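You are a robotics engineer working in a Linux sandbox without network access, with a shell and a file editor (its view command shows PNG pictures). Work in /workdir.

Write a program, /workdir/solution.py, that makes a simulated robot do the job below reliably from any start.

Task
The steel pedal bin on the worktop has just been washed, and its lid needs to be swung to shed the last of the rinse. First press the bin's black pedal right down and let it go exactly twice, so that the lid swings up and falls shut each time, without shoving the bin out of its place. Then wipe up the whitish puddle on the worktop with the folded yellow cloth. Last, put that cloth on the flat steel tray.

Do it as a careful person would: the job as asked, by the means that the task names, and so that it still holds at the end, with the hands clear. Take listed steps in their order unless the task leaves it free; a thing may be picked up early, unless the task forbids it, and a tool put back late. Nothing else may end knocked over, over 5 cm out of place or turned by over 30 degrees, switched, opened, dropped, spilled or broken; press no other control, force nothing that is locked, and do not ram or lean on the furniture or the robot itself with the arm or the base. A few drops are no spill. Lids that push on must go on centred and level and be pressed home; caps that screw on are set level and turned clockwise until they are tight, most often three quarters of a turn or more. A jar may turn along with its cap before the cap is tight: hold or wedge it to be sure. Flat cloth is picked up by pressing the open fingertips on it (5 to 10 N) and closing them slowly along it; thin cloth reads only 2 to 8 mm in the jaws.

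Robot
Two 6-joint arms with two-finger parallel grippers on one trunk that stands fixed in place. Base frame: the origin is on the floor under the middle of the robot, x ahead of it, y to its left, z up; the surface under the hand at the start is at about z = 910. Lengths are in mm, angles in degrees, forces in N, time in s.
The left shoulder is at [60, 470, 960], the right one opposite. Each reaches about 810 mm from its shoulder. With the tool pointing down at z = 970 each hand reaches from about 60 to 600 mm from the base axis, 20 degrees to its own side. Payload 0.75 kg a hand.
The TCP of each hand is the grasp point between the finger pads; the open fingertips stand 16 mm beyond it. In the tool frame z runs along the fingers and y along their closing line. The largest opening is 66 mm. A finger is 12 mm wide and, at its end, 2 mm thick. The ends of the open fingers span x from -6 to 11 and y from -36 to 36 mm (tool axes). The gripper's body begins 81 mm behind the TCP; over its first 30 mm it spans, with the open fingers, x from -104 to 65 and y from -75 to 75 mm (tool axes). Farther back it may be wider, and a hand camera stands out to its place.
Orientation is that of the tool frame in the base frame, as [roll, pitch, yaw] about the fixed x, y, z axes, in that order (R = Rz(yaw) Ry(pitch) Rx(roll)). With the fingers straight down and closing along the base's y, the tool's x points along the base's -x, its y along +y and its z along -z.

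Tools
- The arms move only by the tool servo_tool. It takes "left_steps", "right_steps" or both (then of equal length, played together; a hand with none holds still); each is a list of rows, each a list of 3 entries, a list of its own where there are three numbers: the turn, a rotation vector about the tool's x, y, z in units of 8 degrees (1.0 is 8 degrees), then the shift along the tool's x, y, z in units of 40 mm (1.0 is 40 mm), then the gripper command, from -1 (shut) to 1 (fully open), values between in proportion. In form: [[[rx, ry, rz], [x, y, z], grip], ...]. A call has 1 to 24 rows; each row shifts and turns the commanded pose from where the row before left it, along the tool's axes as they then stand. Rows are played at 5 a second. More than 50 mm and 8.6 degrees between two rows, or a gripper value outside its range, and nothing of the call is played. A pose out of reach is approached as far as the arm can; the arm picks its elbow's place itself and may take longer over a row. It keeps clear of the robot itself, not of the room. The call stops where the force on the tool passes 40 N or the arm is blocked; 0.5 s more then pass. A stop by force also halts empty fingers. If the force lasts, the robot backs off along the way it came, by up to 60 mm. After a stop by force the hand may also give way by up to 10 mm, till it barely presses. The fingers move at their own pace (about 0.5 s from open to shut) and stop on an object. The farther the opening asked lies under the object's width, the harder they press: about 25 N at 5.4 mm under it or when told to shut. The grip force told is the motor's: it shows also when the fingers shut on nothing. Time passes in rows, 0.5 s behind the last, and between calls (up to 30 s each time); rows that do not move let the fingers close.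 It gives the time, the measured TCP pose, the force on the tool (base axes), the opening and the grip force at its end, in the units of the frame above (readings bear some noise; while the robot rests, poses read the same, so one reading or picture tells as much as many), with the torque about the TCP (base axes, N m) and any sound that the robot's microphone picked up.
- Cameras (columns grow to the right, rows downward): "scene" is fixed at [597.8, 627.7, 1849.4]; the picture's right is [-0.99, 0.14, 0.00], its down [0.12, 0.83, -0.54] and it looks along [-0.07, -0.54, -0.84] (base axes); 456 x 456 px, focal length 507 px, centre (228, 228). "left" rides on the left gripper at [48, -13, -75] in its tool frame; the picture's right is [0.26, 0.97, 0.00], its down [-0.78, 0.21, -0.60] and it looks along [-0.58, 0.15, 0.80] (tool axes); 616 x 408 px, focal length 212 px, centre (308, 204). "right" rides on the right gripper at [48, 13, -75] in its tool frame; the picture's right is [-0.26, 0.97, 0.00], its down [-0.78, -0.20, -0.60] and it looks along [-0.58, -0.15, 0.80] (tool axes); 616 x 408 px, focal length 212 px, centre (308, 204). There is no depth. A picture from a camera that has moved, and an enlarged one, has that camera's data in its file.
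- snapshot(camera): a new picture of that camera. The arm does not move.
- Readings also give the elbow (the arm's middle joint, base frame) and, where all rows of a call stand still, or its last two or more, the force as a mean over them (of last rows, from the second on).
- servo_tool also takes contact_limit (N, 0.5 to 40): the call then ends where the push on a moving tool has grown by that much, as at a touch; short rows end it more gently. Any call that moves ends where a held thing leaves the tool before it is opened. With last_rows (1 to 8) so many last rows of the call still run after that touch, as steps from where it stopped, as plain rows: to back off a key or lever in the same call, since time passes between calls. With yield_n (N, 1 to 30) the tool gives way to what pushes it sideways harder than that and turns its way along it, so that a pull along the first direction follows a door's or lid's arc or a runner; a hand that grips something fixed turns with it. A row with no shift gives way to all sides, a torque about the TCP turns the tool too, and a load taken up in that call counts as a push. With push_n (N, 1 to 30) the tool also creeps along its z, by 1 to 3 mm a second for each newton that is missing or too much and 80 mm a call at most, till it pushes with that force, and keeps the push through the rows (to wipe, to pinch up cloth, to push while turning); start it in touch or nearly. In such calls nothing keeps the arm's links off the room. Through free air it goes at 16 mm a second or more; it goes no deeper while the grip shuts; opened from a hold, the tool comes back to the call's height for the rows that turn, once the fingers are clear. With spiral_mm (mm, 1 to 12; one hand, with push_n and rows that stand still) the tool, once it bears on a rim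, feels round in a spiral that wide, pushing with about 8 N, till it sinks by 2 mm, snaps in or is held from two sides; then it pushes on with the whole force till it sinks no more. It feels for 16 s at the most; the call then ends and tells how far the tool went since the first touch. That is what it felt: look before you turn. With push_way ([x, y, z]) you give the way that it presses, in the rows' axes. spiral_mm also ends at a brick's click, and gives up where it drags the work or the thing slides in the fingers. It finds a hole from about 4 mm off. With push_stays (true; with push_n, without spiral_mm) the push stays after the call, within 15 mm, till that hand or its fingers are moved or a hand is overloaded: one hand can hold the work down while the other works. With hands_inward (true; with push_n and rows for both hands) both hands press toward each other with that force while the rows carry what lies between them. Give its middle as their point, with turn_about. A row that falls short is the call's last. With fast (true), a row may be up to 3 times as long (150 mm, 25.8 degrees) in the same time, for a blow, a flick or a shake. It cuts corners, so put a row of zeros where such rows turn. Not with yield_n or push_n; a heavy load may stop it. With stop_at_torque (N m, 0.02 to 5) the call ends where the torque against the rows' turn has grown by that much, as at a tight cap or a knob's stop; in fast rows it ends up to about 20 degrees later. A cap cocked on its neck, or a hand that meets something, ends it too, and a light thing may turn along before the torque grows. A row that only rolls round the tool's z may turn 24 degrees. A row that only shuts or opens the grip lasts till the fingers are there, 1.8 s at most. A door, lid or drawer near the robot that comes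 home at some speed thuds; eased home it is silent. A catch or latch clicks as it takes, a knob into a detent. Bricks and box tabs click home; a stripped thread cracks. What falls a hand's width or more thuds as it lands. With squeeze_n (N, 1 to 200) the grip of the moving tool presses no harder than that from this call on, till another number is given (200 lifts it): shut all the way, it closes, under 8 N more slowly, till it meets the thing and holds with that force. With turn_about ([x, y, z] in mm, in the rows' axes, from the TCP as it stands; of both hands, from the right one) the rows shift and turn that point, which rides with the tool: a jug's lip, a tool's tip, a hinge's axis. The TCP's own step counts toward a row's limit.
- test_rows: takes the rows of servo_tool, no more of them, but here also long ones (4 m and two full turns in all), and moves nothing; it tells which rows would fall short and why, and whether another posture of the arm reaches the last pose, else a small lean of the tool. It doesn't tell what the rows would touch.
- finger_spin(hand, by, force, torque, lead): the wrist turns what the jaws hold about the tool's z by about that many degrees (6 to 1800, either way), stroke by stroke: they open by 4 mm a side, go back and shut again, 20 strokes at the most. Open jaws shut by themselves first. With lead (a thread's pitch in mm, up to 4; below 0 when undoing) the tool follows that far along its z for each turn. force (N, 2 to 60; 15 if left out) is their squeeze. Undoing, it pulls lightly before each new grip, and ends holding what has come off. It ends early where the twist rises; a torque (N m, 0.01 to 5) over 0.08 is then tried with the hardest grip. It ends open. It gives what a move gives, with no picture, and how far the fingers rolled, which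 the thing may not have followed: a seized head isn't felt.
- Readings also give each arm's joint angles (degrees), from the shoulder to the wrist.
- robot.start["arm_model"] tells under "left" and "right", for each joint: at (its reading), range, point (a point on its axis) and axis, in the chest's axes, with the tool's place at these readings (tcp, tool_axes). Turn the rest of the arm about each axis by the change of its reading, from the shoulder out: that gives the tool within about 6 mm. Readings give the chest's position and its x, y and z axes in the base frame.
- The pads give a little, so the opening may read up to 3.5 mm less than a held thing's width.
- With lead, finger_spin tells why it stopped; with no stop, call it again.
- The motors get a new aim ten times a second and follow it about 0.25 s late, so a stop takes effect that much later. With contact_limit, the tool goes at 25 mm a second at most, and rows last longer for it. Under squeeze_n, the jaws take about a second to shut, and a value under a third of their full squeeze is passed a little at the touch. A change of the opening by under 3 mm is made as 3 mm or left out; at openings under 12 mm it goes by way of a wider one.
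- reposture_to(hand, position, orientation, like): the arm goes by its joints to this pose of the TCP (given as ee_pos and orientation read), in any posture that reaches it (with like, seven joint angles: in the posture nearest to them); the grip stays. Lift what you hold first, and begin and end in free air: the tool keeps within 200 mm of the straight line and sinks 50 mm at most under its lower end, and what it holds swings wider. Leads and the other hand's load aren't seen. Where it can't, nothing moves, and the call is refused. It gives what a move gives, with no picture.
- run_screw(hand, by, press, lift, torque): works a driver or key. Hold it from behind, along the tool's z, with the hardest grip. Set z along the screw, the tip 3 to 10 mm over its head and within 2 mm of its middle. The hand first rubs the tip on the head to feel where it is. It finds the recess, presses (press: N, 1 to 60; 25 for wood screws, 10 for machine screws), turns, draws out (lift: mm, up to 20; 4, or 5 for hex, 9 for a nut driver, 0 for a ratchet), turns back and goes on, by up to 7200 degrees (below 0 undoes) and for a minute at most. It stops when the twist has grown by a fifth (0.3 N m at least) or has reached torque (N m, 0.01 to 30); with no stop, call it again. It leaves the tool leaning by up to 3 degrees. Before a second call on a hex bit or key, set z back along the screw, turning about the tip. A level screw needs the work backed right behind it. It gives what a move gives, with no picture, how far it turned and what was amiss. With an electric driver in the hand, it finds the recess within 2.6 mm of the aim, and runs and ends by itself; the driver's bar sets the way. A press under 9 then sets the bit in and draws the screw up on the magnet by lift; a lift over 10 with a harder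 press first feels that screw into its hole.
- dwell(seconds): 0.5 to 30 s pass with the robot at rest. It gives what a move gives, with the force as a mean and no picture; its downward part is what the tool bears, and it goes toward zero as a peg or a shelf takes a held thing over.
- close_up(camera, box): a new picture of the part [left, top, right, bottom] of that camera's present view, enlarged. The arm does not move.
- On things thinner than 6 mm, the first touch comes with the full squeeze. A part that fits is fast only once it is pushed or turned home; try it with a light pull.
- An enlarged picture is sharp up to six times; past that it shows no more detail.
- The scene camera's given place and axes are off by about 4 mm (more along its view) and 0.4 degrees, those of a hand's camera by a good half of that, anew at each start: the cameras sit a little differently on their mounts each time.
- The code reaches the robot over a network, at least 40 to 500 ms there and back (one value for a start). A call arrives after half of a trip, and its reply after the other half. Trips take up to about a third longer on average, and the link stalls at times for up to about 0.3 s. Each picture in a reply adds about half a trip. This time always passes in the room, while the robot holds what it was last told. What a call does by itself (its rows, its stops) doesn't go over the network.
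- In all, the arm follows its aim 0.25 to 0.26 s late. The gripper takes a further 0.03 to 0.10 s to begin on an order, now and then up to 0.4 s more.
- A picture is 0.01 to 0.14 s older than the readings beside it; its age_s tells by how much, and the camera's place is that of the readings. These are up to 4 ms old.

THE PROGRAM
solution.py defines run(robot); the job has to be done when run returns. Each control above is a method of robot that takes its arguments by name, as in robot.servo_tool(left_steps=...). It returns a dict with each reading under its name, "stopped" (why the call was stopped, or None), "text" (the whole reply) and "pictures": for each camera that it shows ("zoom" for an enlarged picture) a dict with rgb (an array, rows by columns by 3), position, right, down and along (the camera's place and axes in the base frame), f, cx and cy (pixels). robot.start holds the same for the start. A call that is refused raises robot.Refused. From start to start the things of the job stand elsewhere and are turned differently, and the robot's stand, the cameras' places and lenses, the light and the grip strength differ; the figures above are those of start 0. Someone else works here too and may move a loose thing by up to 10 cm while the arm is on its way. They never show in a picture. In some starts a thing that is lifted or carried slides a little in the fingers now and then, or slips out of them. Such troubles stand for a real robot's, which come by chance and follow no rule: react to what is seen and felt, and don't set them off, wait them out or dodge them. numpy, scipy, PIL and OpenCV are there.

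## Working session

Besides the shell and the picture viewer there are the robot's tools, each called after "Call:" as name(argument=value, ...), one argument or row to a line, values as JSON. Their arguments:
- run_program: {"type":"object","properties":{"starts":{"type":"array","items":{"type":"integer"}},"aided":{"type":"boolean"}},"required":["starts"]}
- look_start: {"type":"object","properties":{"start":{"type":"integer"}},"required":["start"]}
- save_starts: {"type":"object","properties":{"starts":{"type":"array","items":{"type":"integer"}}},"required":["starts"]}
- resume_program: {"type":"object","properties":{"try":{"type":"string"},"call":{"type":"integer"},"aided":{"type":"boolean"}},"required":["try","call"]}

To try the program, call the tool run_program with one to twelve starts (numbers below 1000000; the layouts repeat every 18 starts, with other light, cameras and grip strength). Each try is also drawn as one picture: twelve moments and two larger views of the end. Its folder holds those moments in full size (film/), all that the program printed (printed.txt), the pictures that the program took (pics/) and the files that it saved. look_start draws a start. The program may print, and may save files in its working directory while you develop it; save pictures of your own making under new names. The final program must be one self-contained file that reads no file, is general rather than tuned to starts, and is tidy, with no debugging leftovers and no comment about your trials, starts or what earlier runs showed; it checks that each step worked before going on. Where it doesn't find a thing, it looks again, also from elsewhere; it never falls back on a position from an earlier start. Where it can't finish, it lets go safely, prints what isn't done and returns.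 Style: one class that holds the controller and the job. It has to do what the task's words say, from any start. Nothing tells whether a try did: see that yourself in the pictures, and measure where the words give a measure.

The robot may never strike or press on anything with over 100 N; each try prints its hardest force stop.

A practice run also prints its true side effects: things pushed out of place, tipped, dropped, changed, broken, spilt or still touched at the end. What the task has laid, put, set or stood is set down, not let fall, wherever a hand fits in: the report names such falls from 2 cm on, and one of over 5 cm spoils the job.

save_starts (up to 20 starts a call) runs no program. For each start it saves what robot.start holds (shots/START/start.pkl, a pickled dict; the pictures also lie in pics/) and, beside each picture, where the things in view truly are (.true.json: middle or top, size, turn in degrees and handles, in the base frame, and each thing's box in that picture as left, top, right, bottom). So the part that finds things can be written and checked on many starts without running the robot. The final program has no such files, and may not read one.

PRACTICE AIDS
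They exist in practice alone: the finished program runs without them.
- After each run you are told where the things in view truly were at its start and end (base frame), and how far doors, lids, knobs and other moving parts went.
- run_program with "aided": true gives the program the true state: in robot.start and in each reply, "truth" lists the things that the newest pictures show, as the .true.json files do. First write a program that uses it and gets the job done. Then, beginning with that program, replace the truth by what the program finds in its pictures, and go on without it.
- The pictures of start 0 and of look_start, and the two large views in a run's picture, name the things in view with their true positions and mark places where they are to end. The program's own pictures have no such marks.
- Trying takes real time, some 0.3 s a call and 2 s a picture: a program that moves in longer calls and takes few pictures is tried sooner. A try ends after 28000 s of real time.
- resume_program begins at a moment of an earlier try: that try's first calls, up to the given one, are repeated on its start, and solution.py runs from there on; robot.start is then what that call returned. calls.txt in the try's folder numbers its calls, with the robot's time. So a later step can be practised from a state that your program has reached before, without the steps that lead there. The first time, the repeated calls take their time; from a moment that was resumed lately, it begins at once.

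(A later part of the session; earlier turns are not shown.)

View /workdir/l0.png

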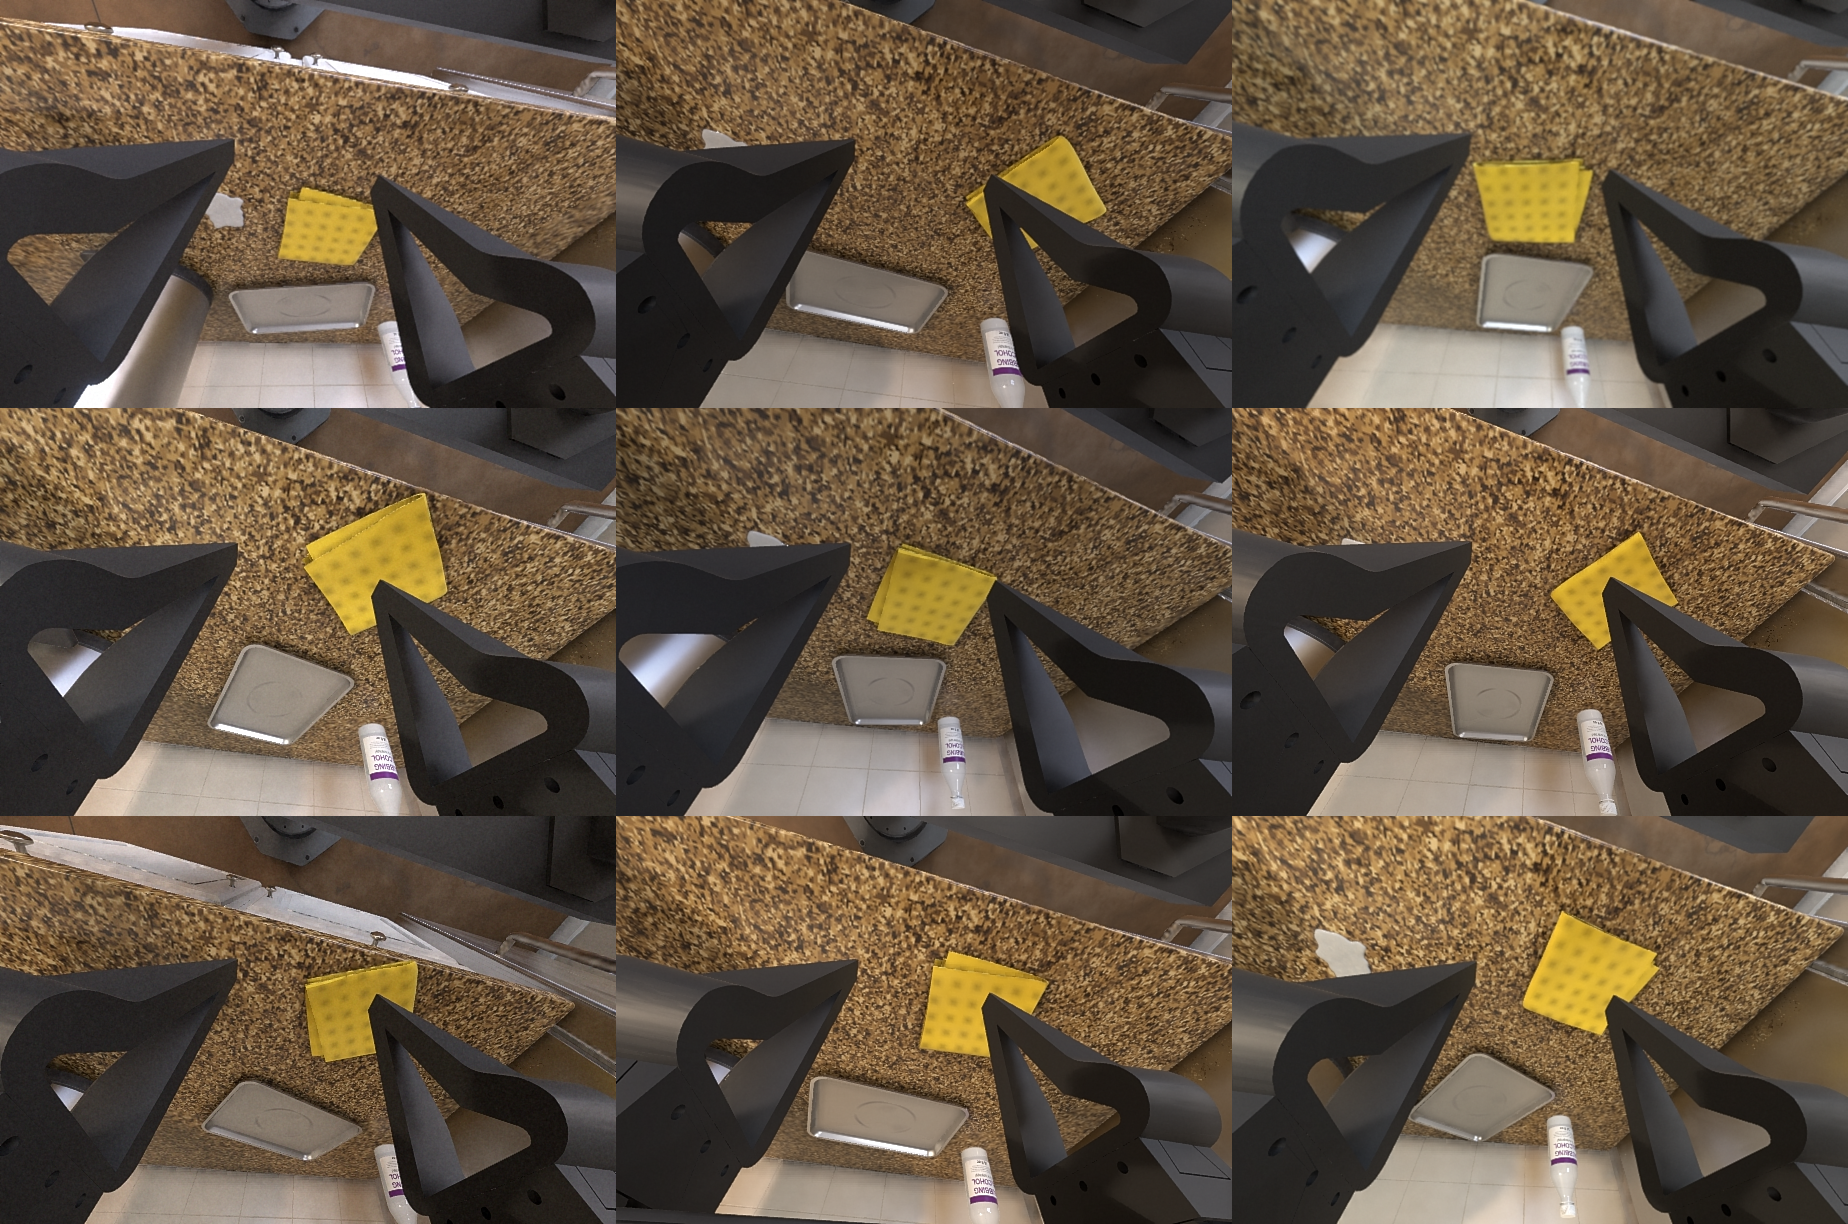

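```bash
mkdir -p /workdir/dev; cd /workdir; cat > dev/base.py <<'EOF'
import time, pickle
import numpy as np
import cv2
from scipy.spatial.transform import Rotation as Rot

def rpy(o): return Rot.from_euler('xyz', o, degrees=True).as_matrix()
def pose(r, h): return np.array(r[h+'_ee_pos'], float), rpy(r[h+'_orientation'])
def frame(yaw, lean=0, heading=0):
    """fingers down, tool -x toward yaw; then leaning so that the tips point toward heading"""
    R = Rot.from_euler('z', yaw, degrees=True).as_matrix() @ np.diag([-1., 1, -1])
    h = np.radians(heading)
    return Rot.from_rotvec(np.radians(lean)*np.array([np.sin(h), -np.cos(h), 0])).as_matrix() @ R
def rows_between(p0, R0, p1, R1, grip, step=40., turn=8., n=None):
    rv = Rot.from_matrix(R0.T @ R1).as_rotvec()
    if n is None:
        n = max(1, int(np.ceil(np.linalg.norm(p1-p0)/step)), int(np.ceil(np.degrees(np.linalg.norm(rv))/turn)))
    rows = []; R = R0
    for i in range(n):
        rows.append([(np.degrees(rv)/n/8).tolist(), (R.T @ (p1-p0)/n/40).tolist(), grip])
        R = R @ Rot.from_rotvec(rv/n).as_matrix()
    return rows
def brief(r, h, tag=''):
    print(tag, 't', r['t'], r[h+'_ee_pos'], r[h+'_orientation'], 'F', r[h+'_force'], 'w', r[h+'_gripper_width'], r[h+'_gripper_force'], 'q', r[h+'_joint angles'], 'stop', r['stopped'])
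EOF
cat dev/base.py > solution.py; cat >> solution.py <<'EOF'
def run(robot):
    r = robot.start
    print(r.keys())
    print(r.get('truth'))
    z = robot.close_up(camera='scene', box=[20, 0, 240, 230])
    print(z['text'], z.keys(), z['pictures']['zoom']['rgb'].shape, {k:v for k,v in z['pictures']['zoom'].items() if k!='rgb'})
    for i in range(3):
        r = robot.servo_tool(right_steps=[[[0,0,0],[0,0,0],1]]*2)
        brief(r,'right','still')
    print(r['text'], r.keys(), r['pictures'].keys())
    p, R = pose(r,'right')
    p1 = np.array([330., -400, 1130]); R1 = frame(0)
    rows = rows_between(p,R,p1,R1,1)
    t = robot.test_rows(right_steps=rows); print(t['text'], t.keys())
    r = robot.servo_tool(right_steps=rows); brief(r,'right','to 330,-400,1130')
    for i in range(2):
        r = robot.servo_tool(right_steps=[[[0,0,0],[0,0,0],1]]*2)
        brief(r,'right','still')
    p2 = np.array([380., -150, 1080]); R2 = frame(0, 30, 0)
    r = robot.servo_tool(right_steps=rows_between(p1,R1,p2,R2,1)); brief(r,'right','to 380,-150,1080')
    r = robot.servo_tool(right_steps=[[[0,0,0],[0,0,0],-1]]*4); brief(r,'right','shut')
    for k in range(4):
        r = robot.servo_tool(right_steps=[[[0,0,0],[0,0,0.1],-1]]); brief(r,'right','4mm')
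    for k in range(4):
        r = robot.servo_tool(right_steps=[[[0,0,0],[0,0,-0.1],-1]]); brief(r,'right','-4mm')
    r = robot.dwell(seconds=1); print(r['text'])
    r = robot.snapshot(camera='scene'); print(r['text'], r.keys())
    r = robot.snapshot(camera='right'); print(r['text'])
    z = robot.close_up(camera='right', box=[200, 100, 420, 320])
    print(z['text'], z.keys(), z['pictures']['zoom']['rgb'].shape, {k:v for k,v in z['pictures']['zoom'].items() if k!='rgb'})
EOF
```

```text
(no output)
```

Call:
run_program(
  starts=[0],
  aided=true,
)

```text
start 0: the program ran to its end; ended at 26 s after 22 calls; force stops 0; side effects: spare rag was laid on the spill, not wiped over it; picture: runs/002_start0/film.png
truly, at the start (base frame, mm): pedal middle [550.0, -150.0, 949.0], turned to -0.0 degrees (shut 0.0, open 6.0); folded cleaning cloth middle [476.0, 197.0, 920.0], turned -95.0 degrees; steel serving tray middle [747.0, 191.0, 919.0], turned -169.0 degrees; microwave door middle [528.0, -913.0, 1064.0], turned to 0.0 degrees (shut 0.0, open 100.0); cutlery drawer middle [553.0, -776.0, 757.0], slid to 0.0 (shut 0.0, open 360.0)
truly, at the end (base frame, mm): pedal middle [550.0, -150.0, 949.0], turned to -0.0 degrees (shut 0.0, open 6.0); folded cleaning cloth middle [476.0, 197.0, 920.0], turned -95.0 degrees; steel serving tray middle [747.0, 191.0, 919.0], turned -169.0 degrees; gadget drawer middle [453.0, -170.0, 757.0], slid to 0.0 (shut 0.0, open 360.0); pedal bin middle [700.0, -150.0, 1082.0], turned -90.0 degrees; pedal bin lid middle [699.0, -150.0, 1273.0], turned to -0.0 degrees (shut 0.0, open 94.0)
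truly, parts that move: pedal turns from 0 (shut) to 6 (open) degrees: -0 at the start, -0 to -0 on the way, -0 at the end; microwave door turns from 0 (shut) to 100 (open) degrees: 0 at the start, 0 to 0 on the way, 0 at the end; cutlery drawer slides from 0 (shut) to 360 (open) mm: 0 at the start, 0 to 0 on the way, 0 at the end; gadget drawer slides from 0 (shut) to 360 (open) mm: 0 at the start, 0 to 0 on the way, 0 at the end; pedal bin lid turns from 0 (shut) to 94 (open) degrees: -0 at the start, -0 to -0 on the way, -0 at the end
3.7] [-178.4, 30.2, -179.4] F [-7.3, -9.9, -4.5] w 0.0 18.7 q [56.0, 6.0, 0.0, 85.2, -26.6, 73.8, 59.9] stop None
4mm t 15.0 [379.9, -149.8, 1073.4] [-178.7, 30.4, -179.5] F [-4.5, -4.1, 0.5] w 0.0 18.3 q [55.9, 6.0, 0.0, 85.2, -26.6, 73.3, 59.9] stop None
4mm t 16.1 [382.8, -149.3, 1072.2] [-179.0, 30.6, -179.6] F [-1.3, 0.5, 5.6] w 0.0 18.0 q [55.6, 6.3, 0.0, 85.2, -26.6, 72.7, 59.9] stop None
4mm t 17.2 [384.7, -148.9, 1069.5] [-179.1, 30.6, -179.6] F [-0.6, 2.7, 6.8] w 0.0 18.4 q [55.4, 6.5, 0.0, 85.4, -26.6, 72.1, 59.9] stop None
4mm t 18.2 [386.5, -149.1, 1066.0] [-179.0, 30.6, -179.6] F [-0.2, 1.9, 6.8] w 0.0 18.3 q [55.2, 6.7, 0.0, 85.7, -26.6, 71.6, 59.9] stop None
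-4mm t 19.3 [386.1, -149.7, 1065.5] [-178.8, 30.4, -179.5] F [-0.3, -2.2, 0.8] w 0.0 17.9 q [55.2, 6.8, 0.0, 85.7, -26.6, 71.8, 59.9] stop None
-4mm t 20.4 [384.2, -150.9, 1064.8] [-178.2, 30.1, -179.4] F [-4.2, -6.4, -5.4] w 0.0 17.2 q [55.4, 6.8, 0.0, 85.7, -26.6, 72.5, 59.9] stop None
-4mm t 21.5 [382.5, -150.9, 1066.1] [-177.9, 29.9, -179.4] F [-4.6, -8.1, -8.2] w 0.0 18.5 q [55.5, 6.8, 0.0, 85.5, -26.5, 73.1, 59.9] stop None
-4mm t 22.6 [380.3, -150.3, 1067.2] [-177.7, 29.7, -179.2] F [-2.8, -6.5, -7.4] w 0.0 18.1 q [55.9, 6.8, 0.0, 85.2, -26.5, 73.7, 59.9] stop None
t: 24.4
left_ee_pos: [261.7, 125.1, 1109.7]
left_orientation: [179.5, -0.6, 179.9]
left_force: [0.1, -0.8, -0.4]
left_mean force: [-0.15, -0.43, 0.35]
left_wrist_torque: [0.01, 0.0, -0.01]
left_gripper_width: 66.0
left_gripper_force: 0.2
left_joint angles: [59.6, 9.7, 0.0, 68.0, 0.3, 103.0, 59.5]
left_elbow: [115.3, 375.9, 1246.0]
right_ee_pos: [380.4, -150.0, 1068.0]
right_orientation: [-177.8, 29.8, -179.2]
right_force: [-2.6, -4.1, -6.4]
right_mean force: [-2.5, -5.29, -6.71]
right_wrist_torque: [0.19, -0.25, 0.11]
right_gripper_width: 0.0
right_gripper_force: 18.1
right_joint angles: [55.9, 6.8, 0.0, 85.0, -26.5, 73.8, 59.9]
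right_elbow: [113.1, -392.0, 1250.9]
chest position: [-0.1, 0.0, 959.9]
chest axes: [[1.0, 0.0, 0.0], [0.0, 1.0, 0.0], [0.0, 0.0, 1.0]]
taken dict_keys(['stopped', 'text', 'taken', 'truth', 'pictures'])
taken
1.85 times; it has an f, cx and cy of its own dict_keys(['stopped', 'text', '1.85 times; it has an f, cx and cy of its own', 'truth', 'pictures']) (408, 616, 3) {'position': array([ 301.5, -135.4, 1109.9]), 'right': array([0.2277, 0.9692, 0.0944]), 'down': array([ 0.3745, -0.1766,  0.9103]), 'along': array([ 0.8988, -0.1719, -0.4032]), 'f': 393.1, 'cx': 304.3, 'cy': 192.9, 'age_s': 0.042}
```

```bash
cd /workdir; ls runs/* runs/002_start0/*; head -c 7000 runs/002_start0/printed.txt; cat runs/002_start0/calls.txt | cut -c1-200
```

```text
runs/002_start0/calls.txt
runs/002_start0/film.png
runs/002_start0/printed.txt
runs/002_start0/solution.py

runs/002_start0:
calls.txt
film
film.png
pics
printed.txt
solution.py

runs/002_start0/film:
00_0s.png
01_7s.png
02_7s.png
03_14s.png
04_14s.png
05_19s.png
06_19s.png
07_24s.png
08_24s.png
09_25s.png
10_25s.png
11_26s.png

runs/002_start0/pics:
000_left.json
000_left.png
000_right.json
000_right.png
000_scene.json
000_scene.png
001_zoom.json
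001_zoom.png
024_scene.json
024_scene.png
025_right.json
025_right.png
026_zoom.json
026_zoom.png
dict_keys(['stopped', 'text', 't', 'left_ee_pos', 'left_orientation', 'left_force', 'left_wrist_torque', 'left_gripper_width', 'left_gripper_force', 'left_joint angles', 'left_elbow', 'right_ee_pos', 'right_orientation', 'right_force', 'right_wrist_torque', 'right_gripper_width', 'right_gripper_force', 'right_joint angles', 'right_elbow', 'chest position', 'chest axes', 'truth', 'pictures', 'arm_model'])
[{'name': 'pedal', 'centre': [550.0, -150.0, 949.0], 'handles': [[547.0, -150.0, 954.0]], 'moves': 'turns', 'axis': [0.0, -1.0, 0.0], 'pivot': [795.0, -150.0, 946.0], 'now': -0.0, 'shut_open': [0.0, 6.0]}, {'name': 'folded cleaning cloth', 'centre': [476.0, 197.0, 920.0], 'size': [161.0, 168.0, 20.0], 'yaw': -95.0, 'tilt': 0, 'foot_top_z': [909.0, 931.0]}, {'name': 'steel serving tray', 'centre': [747.0, 191.0, 919.0], 'size': [220.0, 320.0, 18.0], 'yaw': -169.0, 'tilt': 0, 'foot_top_z': [910.0, 928.0]}, {'name': 'microwave door', 'centre': [528.0, -913.0, 1064.0], 'moves': 'turns', 'axis': [0.0, 0.0, -1.0], 'pivot': [525.0, -692.0, 910.0], 'now': 0.0, 'shut_open': [0.0, 100.0]}, {'name': 'cutlery drawer', 'centre': [553.0, -776.0, 757.0], 'handles': [[345.0, -776.0, 772.0]], 'moves': 'slides', 'axis': [-1.0, 0.0, 0.0], 'now': 0.0, 'shut_open': [0.0, 360.0]}]
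1.98 times; it has an f, cx and cy of its own dict_keys(['stopped', 'text', '1.98 times; it has an f, cx and cy of its own', 'truth', 'pictures']) (456, 456, 3) {'position': array([ 597.8,  627.7, 1849.4]), 'right': array([-0.9904,  0.1382,  0.    ]), 'down': array([ 0.1161,  0.8319, -0.5426]), 'along': array([-0.075 , -0.5374, -0.84  ]), 'f': 1004.6, 'cx': 422.3, 'cy': 452.0, 'age_s': 0.043}
still t 1.6 [355.3, -686.0, 1097.7] [178.7, -1.7, 179.9] F [3.5, -2.0, 2.7] w 66.0 0.0 q [-36.2, 3.2, 0.0, 78.9, 0.0, 100.0, -36.1] stop None
still t 2.9 [355.2, -686.0, 1097.6] [178.7, -1.7, 179.9] F [2.2, -1.5, 2.8] w 66.0 0.1 q [-36.2, 3.2, 0.0, 79.0, 0.0, 100.0, -36.1] stop None
still t 4.1 [355.2, -686.0, 1097.6] [178.7, -1.7, 179.9] F [2.2, -0.9, 2.8] w 66.0 0.2 q [-36.2, 3.2, 0.0, 79.0, 0.0, 100.0, -36.1] stop None
t: 4.1
left_ee_pos: [261.5, 124.8, 1109.9]
left_orientation: [179.5, -0.5, 179.9]
left_force: [1.1, -1.8, 1.9]
left_mean force: [0.45, -1.75, 1.35]
left_wrist_torque: [0.03, -0.07, 0.03]
left_gripper_width: 66.0
left_gripper_force: 0.0
left_joint angles: [59.6, 9.7, 0.0, 68.0, 0.2, 103.0, 59.5]
left_elbow: [115.3, 375.9, 1246.0]
right_ee_pos: [355.2, -686.0, 1097.6]
right_orientation: [178.7, -1.7, 179.9]
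right_force: [2.2, -0.9, 2.8]
right_mean force: [2.37, -1.2, 2.62]
right_wrist_torque: [0.12, 0.23, -0.03]
right_gripper_width: 66.0
right_gripper_force: 0.2
right_joint angles: [-36.2, 3.2, 0.0, 79.0, 0.0, 100.0, -36.1]
right_elbow: [121.9, -515.0, 1255.8]
right joints allow a turn about the tool's z of: [210.0, -130.0]
chest position: [-0.1, 0.0, 959.9]
chest axes: [[1.0, 0.0, 0.0], [0.0, 1.0, 0.0], [0.0, 0.0, 1.0]] dict_keys(['stopped', 'text', 't', 'left_ee_pos', 'left_orientation', 'left_force', 'left_mean force', 'left_wrist_torque', 'left_gripper_width', 'left_gripper_force', 'left_joint angles', 'left_elbow', 'right_ee_pos', 'right_orientation', 'right_force', 'right_mean force', 'right_wrist_torque', 'right_gripper_width', 'right_gripper_force', 'right_joint angles', 'right_elbow', "right joints allow a turn about the tool's z of", 'chest position', 'chest axes', 'truth', 'pictures']) dict_keys([])
every row is in reach dict_keys(['stopped', 'text', 'every row is in reach', 'truth', 'pictures'])
to 330,-400,1130 t 6.9 [329.7, -399.8, 1127.7] [-179.1, -0.5, 179.9] F [-2.7, -0.7, -8.6] w 66.0 0.0 q [15.1, -13.5, 0.0, 91.7, -0.7, 102.6, 15.0] stop None
still t 8.2 [329.6, -398.5, 1127.7] [-179.1, -0.5, 179.9] F [-2.1, -1.6, -6.6] w 66.0 0.0 q [15.4, -13.5, 0.0, 91.6, -0.8, 102.6, 15.2] stop None
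still t 9.5 [329.6, -398.5, 1128.1] [-179.1, -0.4, 179.9] F [-2.6, -1.4, -4.8] w 66.0 0.0 q [15.4, -13.5, 0.0, 91.6, -0.8, 102.6, 15.2] stop None
to 380,-150,1080 t 11.8 [377.5, -152.8, 1072.4] [-178.3, 29.7, -179.3] F [-7.5, -11.1, -5.4] w 66.0 0.1 q [55.8, 5.8, 0.0, 85.5, -26.1, 73.9, 59.6] stop None
shut t 13.9 [378.4, -150.7, 1073.7] [-178.4, 30.2, -179.4] F [-7.3, -9.9, -4.5] w 0.0 18.7 q [56.0, 6.0, 0.0, 85.2, -26.6, 73.8, 59.9] stop None
4mm t 15.0 [379.9, -149.8, 1073.4] [-178.7, 30.4, -179.5] F [-4.5, -4.1, 0.5] w 0.0 18.3 q [55.9, 6.0, 0.0, 85.2, -26.6, 73.3, 59.9] stop None
4mm t 16.1 [382.8, -149.3, 1072.2] [-179.0, 30.6, -179.6] F [-1.3, 0.5, 5.6] w 0.0 18.0 q [55.6, 6.3, 0.0, 85.2, -26.6, 72.7, 59.9] stop None
4mm t 17.2 [384.7, -148.9, 1069.5] [-179.1, 30.6, -179.6] F [-0.6, 2.7, 6.8] w 0.0 18.4 q [55.4, 6.5, 0.0, 85.4, -26.6, 72.1, 59.9] stop None
4mm t 18.2 [386.5, -149.1, 1066.0] [-179.0, 30.6, -179.6] F [-0.2, 1.9, 6.8] w 0.0 18.3 q [55.2, 6.7, 0.0, 85.7, -26.6, 71.6, 59.9] stop None
-4mm t 19.3 [386.1, -149.7, 1065.5] [-178.8, 30.4, -179.5] F [-0.3, -2.2, 0.8] w 0.0 17.9 q [55.2, 6.8, 0.0, 85.7, -26.6, 71.8, 59.9] stop None
-4mm t 20.4 [384.2, -150.9, 1064.8] [-178.2, 30.1, -179.4] F [-4.2, -6.4, -5.4] w 0.0 17.2 q [55.4, 6.8, 0.0, 85.7, -26.6, 72.5, 59.9] stop None
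-4mm t 21.5 [382.5, -150.9, 1066.1] [-177.9, 29.9, -179.4] F [-4.6, -8.1, -8.2] w 0.0 18.5 q [55.5, 6.8, 0.0, 85.5, -26.5, 73.1, 59.9] stop None
-4mm t 22.6 [380.3, -150.3, 1067.2] [-177.7, 29.7, -179.2] F [-2.8, -6.5, -7.4] w 0.0 18.1 q [55.9, 6.8, 0.0, 85.2, -26.5, 73.7, 59.9] stop None
t: 24.4
left_ee_pos: [261.7, 125.1, 1109.7]
left_orientation: [179.5, -0.6, 179.9]
left_force: [0.1, -0.8, -0.4]
left_mean force: [-0.15, -0.43, 0.35]
left_wrist_torque: [0.01, 0.0, -0.01]
left_gripper_width: 66.0
left_gripper_force: 0.2
left_joint angles: [59.6, 9.7, 0.0, 68.0, 0.3, 103.0, 59.5]
left_elbow: [115.3, 375.9, 1246.0]
right_ee_pos: [380.4, -150.0, 1068.0]
right_orientation: [-177.8, 29.8, -179.2]
right_force: [-2.6, -4.1, -6.4]
right_mean force: [-2.5, -5.29, -6.71]
right_wrist_torque: [0.19, -0.25, 0.11]
right_gripper_width: 0.0
right_gripper_force: 18.1
right_joint angles: [55.9, 6.8, 0.0, 85.0, -26.5, 73.8, 59.9]
right_elbow: [113.1, -392.0, 1250.9]
chest position: [-0.1, 0.0, 959.9]
chest axes: [[1.0, 0.0, 0.0], [0.0, 1.0, 0.0], [0.0, 0.0, 1.0]]
taken dict_keys(['stopped', 'text', 'taken', 'truth', 'pictures'])
taken
1.85 times; it has an f, cx and cy of its own dict_keys(['stopped', 'text', '1.85 times; it has an f, cx and cy of its own', 'truth', 'pictures']) (408, 616, 3) {'position': array([ 301.5, -135.4, 1109.9]), 'right': array([0.2277, 0.9692, 0.0944]), 'down': array([ 0.3745, -0.1766,  0.9103]), 'along': array([ 0.8988, -0.1719, -0.4032]), 'f': 393.1, 'cx': 304.3, 'cy': 192.9, 'age_s': 0.042}
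1 0.2 s close_up
2 1.6 s servo_tool
3 2.9 s servo_tool
4 4.1 s servo_tool
5 4.5 s test_rows
6 6.9 s servo_tool
7 8.2 s servo_tool
8 9.5 s servo_tool
9 11.8 s servo_tool
10 13.9 s servo_tool
11 15.0 s servo_tool
12 16.1 s servo_tool
13 17.2 s servo_tool
14 18.2 s servo_tool
15 19.3 s servo_tool
16 20.4 s servo_tool
17 21.5 s servo_tool
18 22.6 s servo_tool
19 24.4 s dwell
20 24.8 s snapshot
21 25.3 s snapshot
22 25.9 s close_up
```

View /workdir/runs/002_start0/film.png

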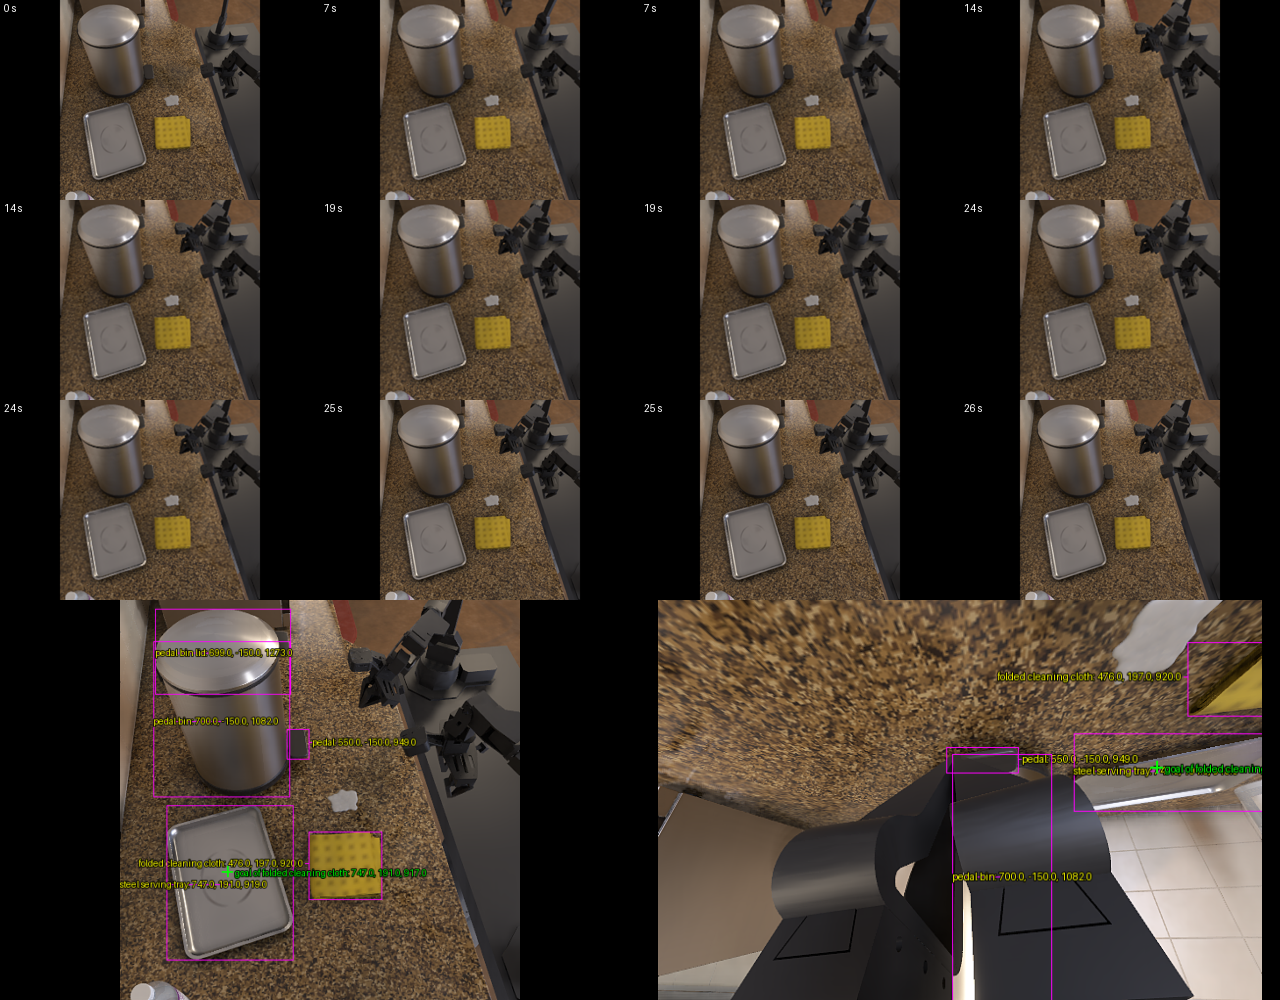

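```bash
cd /workdir; python3 -c "
from PIL import Image
d='runs/002_start0/pics/'
im=Image.new('RGB',(1232,864))
im.paste(Image.open(d+'001_zoom.png'),(0,0));im.paste(Image.open(d+'024_scene.png'),(616,0));im.paste(Image.open(d+'025_right.png'),(0,456));im.paste(Image.open(d+'026_zoom.png'),(616,456))
im.save('t.png')"
```

```text
(no output)
```

View /workdir/t.png

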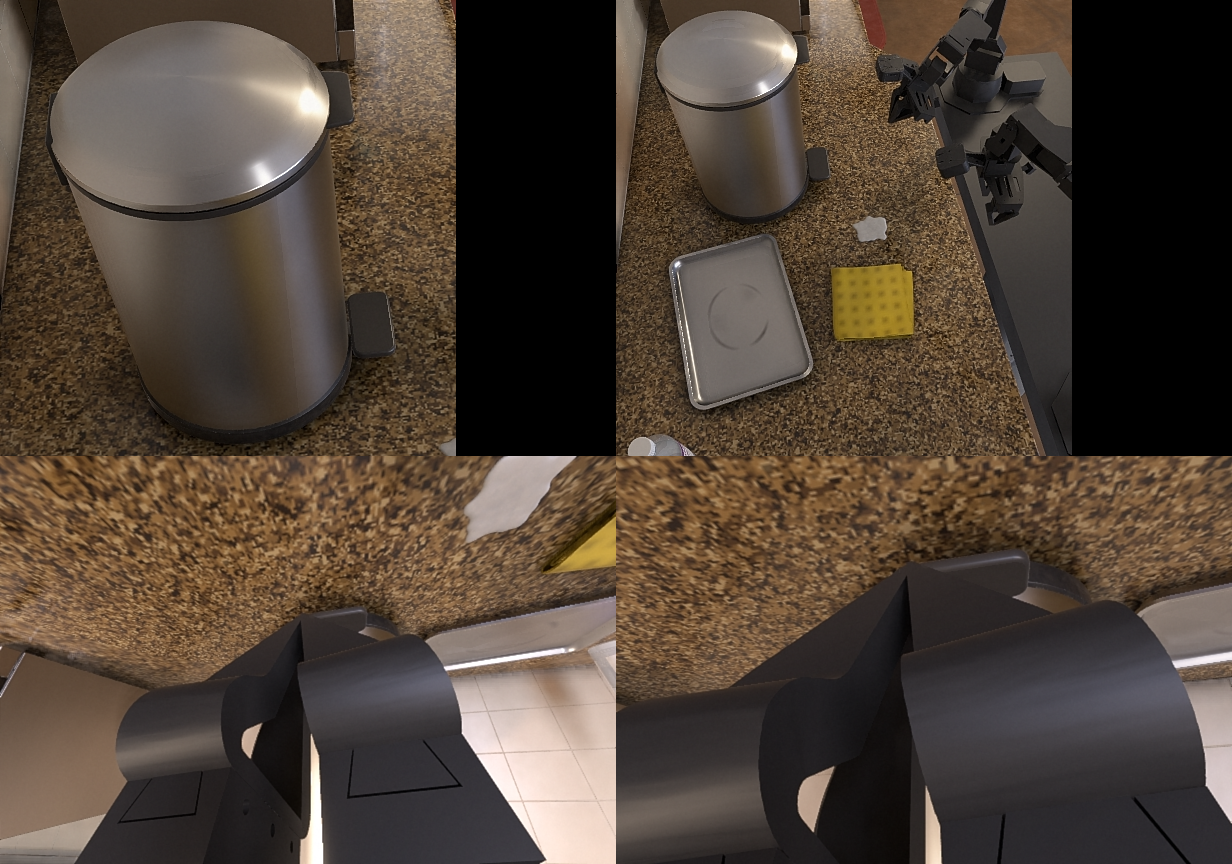

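```bash
cd /workdir; cat >> dev/base.py <<'EOF'
class Arm:
    def __init__(s, robot, h, p=None, R=None, grip=1):
        s.robot, s.h, s.grip = robot, h, grip
        s.p, s.R = pose(robot.start, h)
        if p is not None: s.p, s.R = np.array(p, float), R
        s.r = robot.start
    def play(s, rows, **kw):
        s.r = s.robot.servo_tool(**{s.h+'_steps': rows}, **kw); return s.r
    def go(s, p, R=None, step=40, tag='go', n=None, **kw):
        p = np.array(p, float); R = s.R if R is None else R
        rows = rows_between(s.p, s.R, p, R, s.grip, step, n=n)
        for i in range(0, len(rows), 24):
            r = s.play(rows[i:i+24], **kw)
        s.p, s.R = p, R
        brief(r, s.h, f'{tag} {p.round(1)}')
        extra = [l for l in r['text'].split('\n') if not l.startswith(('left', 'right', 'chest', 't:'))]
        if extra: print('    ', extra)
        return r
def thing(r, name):
    for t in r['truth']:
        if t['name'] == name: return t
EOF
cat dev/base.py > solution.py; cat >> solution.py <<'EOF'
def run(robot):
    A = Arm(robot, 'right'); L = Arm(robot,'left')
    ped = np.array(thing(robot.start,'pedal')['handles'][0])
    cl = thing(robot.start,'folded cleaning cloth')
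    A.go([300,-450,1130], frame(0))
    R = frame(0,45,0); z = R[:,2]
    A.grip=-1
    A.go([400,ped[1],1060], R)
    tip = ped + [-4,0,25]
    A.go(tip-16*z, step=20)
    robot.snapshot(camera='right'); robot.snapshot(camera='scene')
    for k in range(22):
        r = A.go(A.p-[0,0,4], tag='down')
        t = thing(r,'pedal'); print('      ', t and t['now'], (thing(r,'pedal bin lid') or {}).get('now'))
        if r['stopped'] or r['right_force'][2] > 32: break
    r=robot.snapshot(camera='right'); r=robot.snapshot(camera='scene'); print(r['truth'])
    A.p, _ = pose(A.r,'right')
    A.go(A.p+[0,0,80], step=15)
    for k in range(3):
        r=robot.dwell(seconds=0.5); print(r['text'][-200:]); 
    r=robot.snapshot(camera='scene'); print(r['truth'])
    A.go(A.p+[-150,-150,50])
    c = np.array(cl['centre'])
    head = np.degrees(np.arctan2(c[1]-470,c[0]-60))
    L.go([c[0],c[1],1000], frame(head))
    robot.snapshot(camera='left')
    L.go([c[0],c[1],960])
    r = L.go([c[0],c[1],915], step=3, contact_limit=6)
    robot.snapshot(camera='left'); robot.close_up(camera='scene', box=[160,180,360,380])
    r = L.play([[[0,0,0],[0,0,0],1]]*5, push_n=7); brief(r,'left','push'); print(r['text'])
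    r = L.play([[[0,0,0],[0,0,0],float(g)] for g in np.linspace(0.9,-1,12)]+[[[0,0,0],[0,0,0],-1]]*3, push_n=7); brief(r,'left','pinch'); print(r['text'])
    L.grip=-1
    robot.snapshot(camera='left'); robot.close_up(camera='scene', box=[160,180,360,380])
    L.p,_ = pose(r,'left')
    L.go(L.p+[0,0,40], step=10)
    robot.snapshot(camera='left'); r=robot.close_up(camera='scene', box=[160,180,360,380]); print(r['truth'])
    L.go(L.p+[0,0,100], step=20)
    robot.snapshot(camera='left'); r=robot.close_up(camera='scene', box=[160,180,360,380]); print(r['truth'])
    L.go(L.p, frame(head,45,head))
    robot.snapshot(camera='left'); r=robot.close_up(camera='scene', box=[160,180,360,380]); print(r['truth'])
EOF
```

```text
(no output)
```

Call:
run_program(
  starts=[0],
  aided=true,
)

```text
start 0: the program ran to its end; ended at 65 s after 54 calls; force stops 0; side effects: spare rag was laid on the spill, not wiped over it; picture: runs/003_start0/film.png
truly, at the start (base frame, mm): pedal middle [550.0, -150.0, 949.0], turned to -0.0 degrees (shut 0.0, open 6.0); folded cleaning cloth middle [476.0, 197.0, 920.0], turned -95.0 degrees; steel serving tray middle [747.0, 191.0, 919.0], turned -169.0 degrees; microwave door middle [528.0, -913.0, 1064.0], turned to 0.0 degrees (shut 0.0, open 100.0); cutlery drawer middle [553.0, -776.0, 757.0], slid to 0.0 (shut 0.0, open 360.0)
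truly, at the end (base frame, mm): pedal middle [550.0, -150.0, 949.0], turned to -0.0 degrees (shut 0.0, open 6.0); folded cleaning cloth middle [492.0, 213.0, 920.0], turned -96.0 degrees; steel serving tray middle [747.0, 191.0, 919.0], turned -169.0 degrees; pedal bin middle [700.0, -150.0, 1082.0], turned -90.0 degrees; pedal bin lid middle [699.0, -150.0, 1273.0], turned to -0.0 degrees (shut 0.0, open 94.0)
truly, parts that move: pedal turns from 0 (shut) to 6 (open) degrees: -0 at the start, -0 to 6.5 on the way, -0 at the end; microwave door turns from 0 (shut) to 100 (open) degrees: 0 at the start, 0 to 0 on the way, 0 at the end; cutlery drawer slides from 0 (shut) to 360 (open) mm: 0 at the start, 0 to 0 on the way, 0 at the end; gadget drawer slides from 0 (shut) to 360 (open) mm: 0 at the start, 0 to 0 on the way, 0 at the end; pedal bin lid turns from 0 (shut) to 94 (open) degrees: -0 at the start, -0 to 42.6 on the way, -0 at the end; towel drawer slides from 0 (shut) to 360 (open) mm: 0 at the start, 0 to 0 on the way, 0 at the end
 320.0, 18.0], 'yaw': -169.0, 'tilt': 0, 'foot_top_z': [910.0, 928.0]}, {'name': 'pedal bin', 'centre': [700.0, -150.0, 1082.0], 'size': [250.0, 250.0, 345.0], 'yaw': -90.0, 'tilt': 0, 'foot_top_z': [910.0, 1255.0]}, {'name': 'pedal bin lid', 'centre': [699.0, -150.0, 1273.0], 'handles': [[563.0, -150.0, 1261.0]], 'moves': 'turns', 'axis': [0.0, 1.0, 0.0], 'pivot': [825.0, -150.0, 1259.0], 'now': -0.0, 'shut_open': [0.0, 94.0]}]
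go [ 474.2  190.5 1087.3] t 61.1 [474.9, 197.4, 1077.4] [-179.5, 0.4, 146.8] F [-21.2, 14.1, -13.7] w 0.0 20.0 q [33.1, 32.3, 0.0, 39.1, 0.5, 108.2, 0.0] stop None
[{'name': 'pedal', 'centre': [550.0, -150.0, 949.0], 'handles': [[547.0, -150.0, 954.0]], 'moves': 'turns', 'axis': [0.0, -1.0, 0.0], 'pivot': [795.0, -150.0, 946.0], 'now': -0.0, 'shut_open': [0.0, 6.0]}, {'name': 'folded cleaning cloth', 'centre': [492.0, 213.0, 920.0], 'size': [161.0, 168.0, 20.0], 'yaw': -96.0, 'tilt': 0, 'foot_top_z': [909.0, 931.0]}, {'name': 'steel serving tray', 'centre': [747.0, 191.0, 919.0], 'size': [220.0, 320.0, 18.0], 'yaw': -169.0, 'tilt': 0, 'foot_top_z': [910.0, 928.0]}, {'name': 'pedal bin', 'centre': [700.0, -150.0, 1082.0], 'size': [250.0, 250.0, 345.0], 'yaw': -90.0, 'tilt': 0, 'foot_top_z': [910.0, 1255.0]}, {'name': 'pedal bin lid', 'centre': [699.0, -150.0, 1273.0], 'handles': [[563.0, -150.0, 1261.0]], 'moves': 'turns', 'axis': [0.0, 1.0, 0.0], 'pivot': [825.0, -150.0, 1259.0], 'now': -0.0, 'shut_open': [0.0, 94.0]}]
go [ 474.2  190.5 1087.3] t 64.2 [478.3, 196.9, 1066.0] [-179.8, 43.3, 146.9] F [14.9, -8.4, 4.0] w 0.0 19.7 q [33.1, 1.3, 0.0, 97.7, 0.4, 37.7, -0.4] stop None
[{'name': 'pedal', 'centre': [550.0, -150.0, 949.0], 'handles': [[547.0, -150.0, 954.0]], 'moves': 'turns', 'axis': [0.0, -1.0, 0.0], 'pivot': [795.0, -150.0, 946.0], 'now': -0.0, 'shut_open': [0.0, 6.0]}, {'name': 'folded cleaning cloth', 'centre': [492.0, 213.0, 920.0], 'size': [161.0, 168.0, 20.0], 'yaw': -96.0, 'tilt': 0, 'foot_top_z': [909.0, 931.0]}, {'name': 'steel serving tray', 'centre': [747.0, 191.0, 919.0], 'size': [220.0, 320.0, 18.0], 'yaw': -169.0, 'tilt': 0, 'foot_top_z': [910.0, 928.0]}, {'name': 'pedal bin', 'centre': [700.0, -150.0, 1082.0], 'size': [250.0, 250.0, 345.0], 'yaw':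 -90.0, 'tilt': 0, 'foot_top_z': [910.0, 1255.0]}, {'name': 'pedal bin lid', 'centre': [699.0, -150.0, 1273.0], 'handles': [[563.0, -150.0, 1261.0]], 'moves': 'turns', 'axis': [0.0, 1.0, 0.0], 'pivot': [825.0, -150.0, 1259.0], 'now': -0.0, 'shut_open': [0.0, 94.0]}]
```

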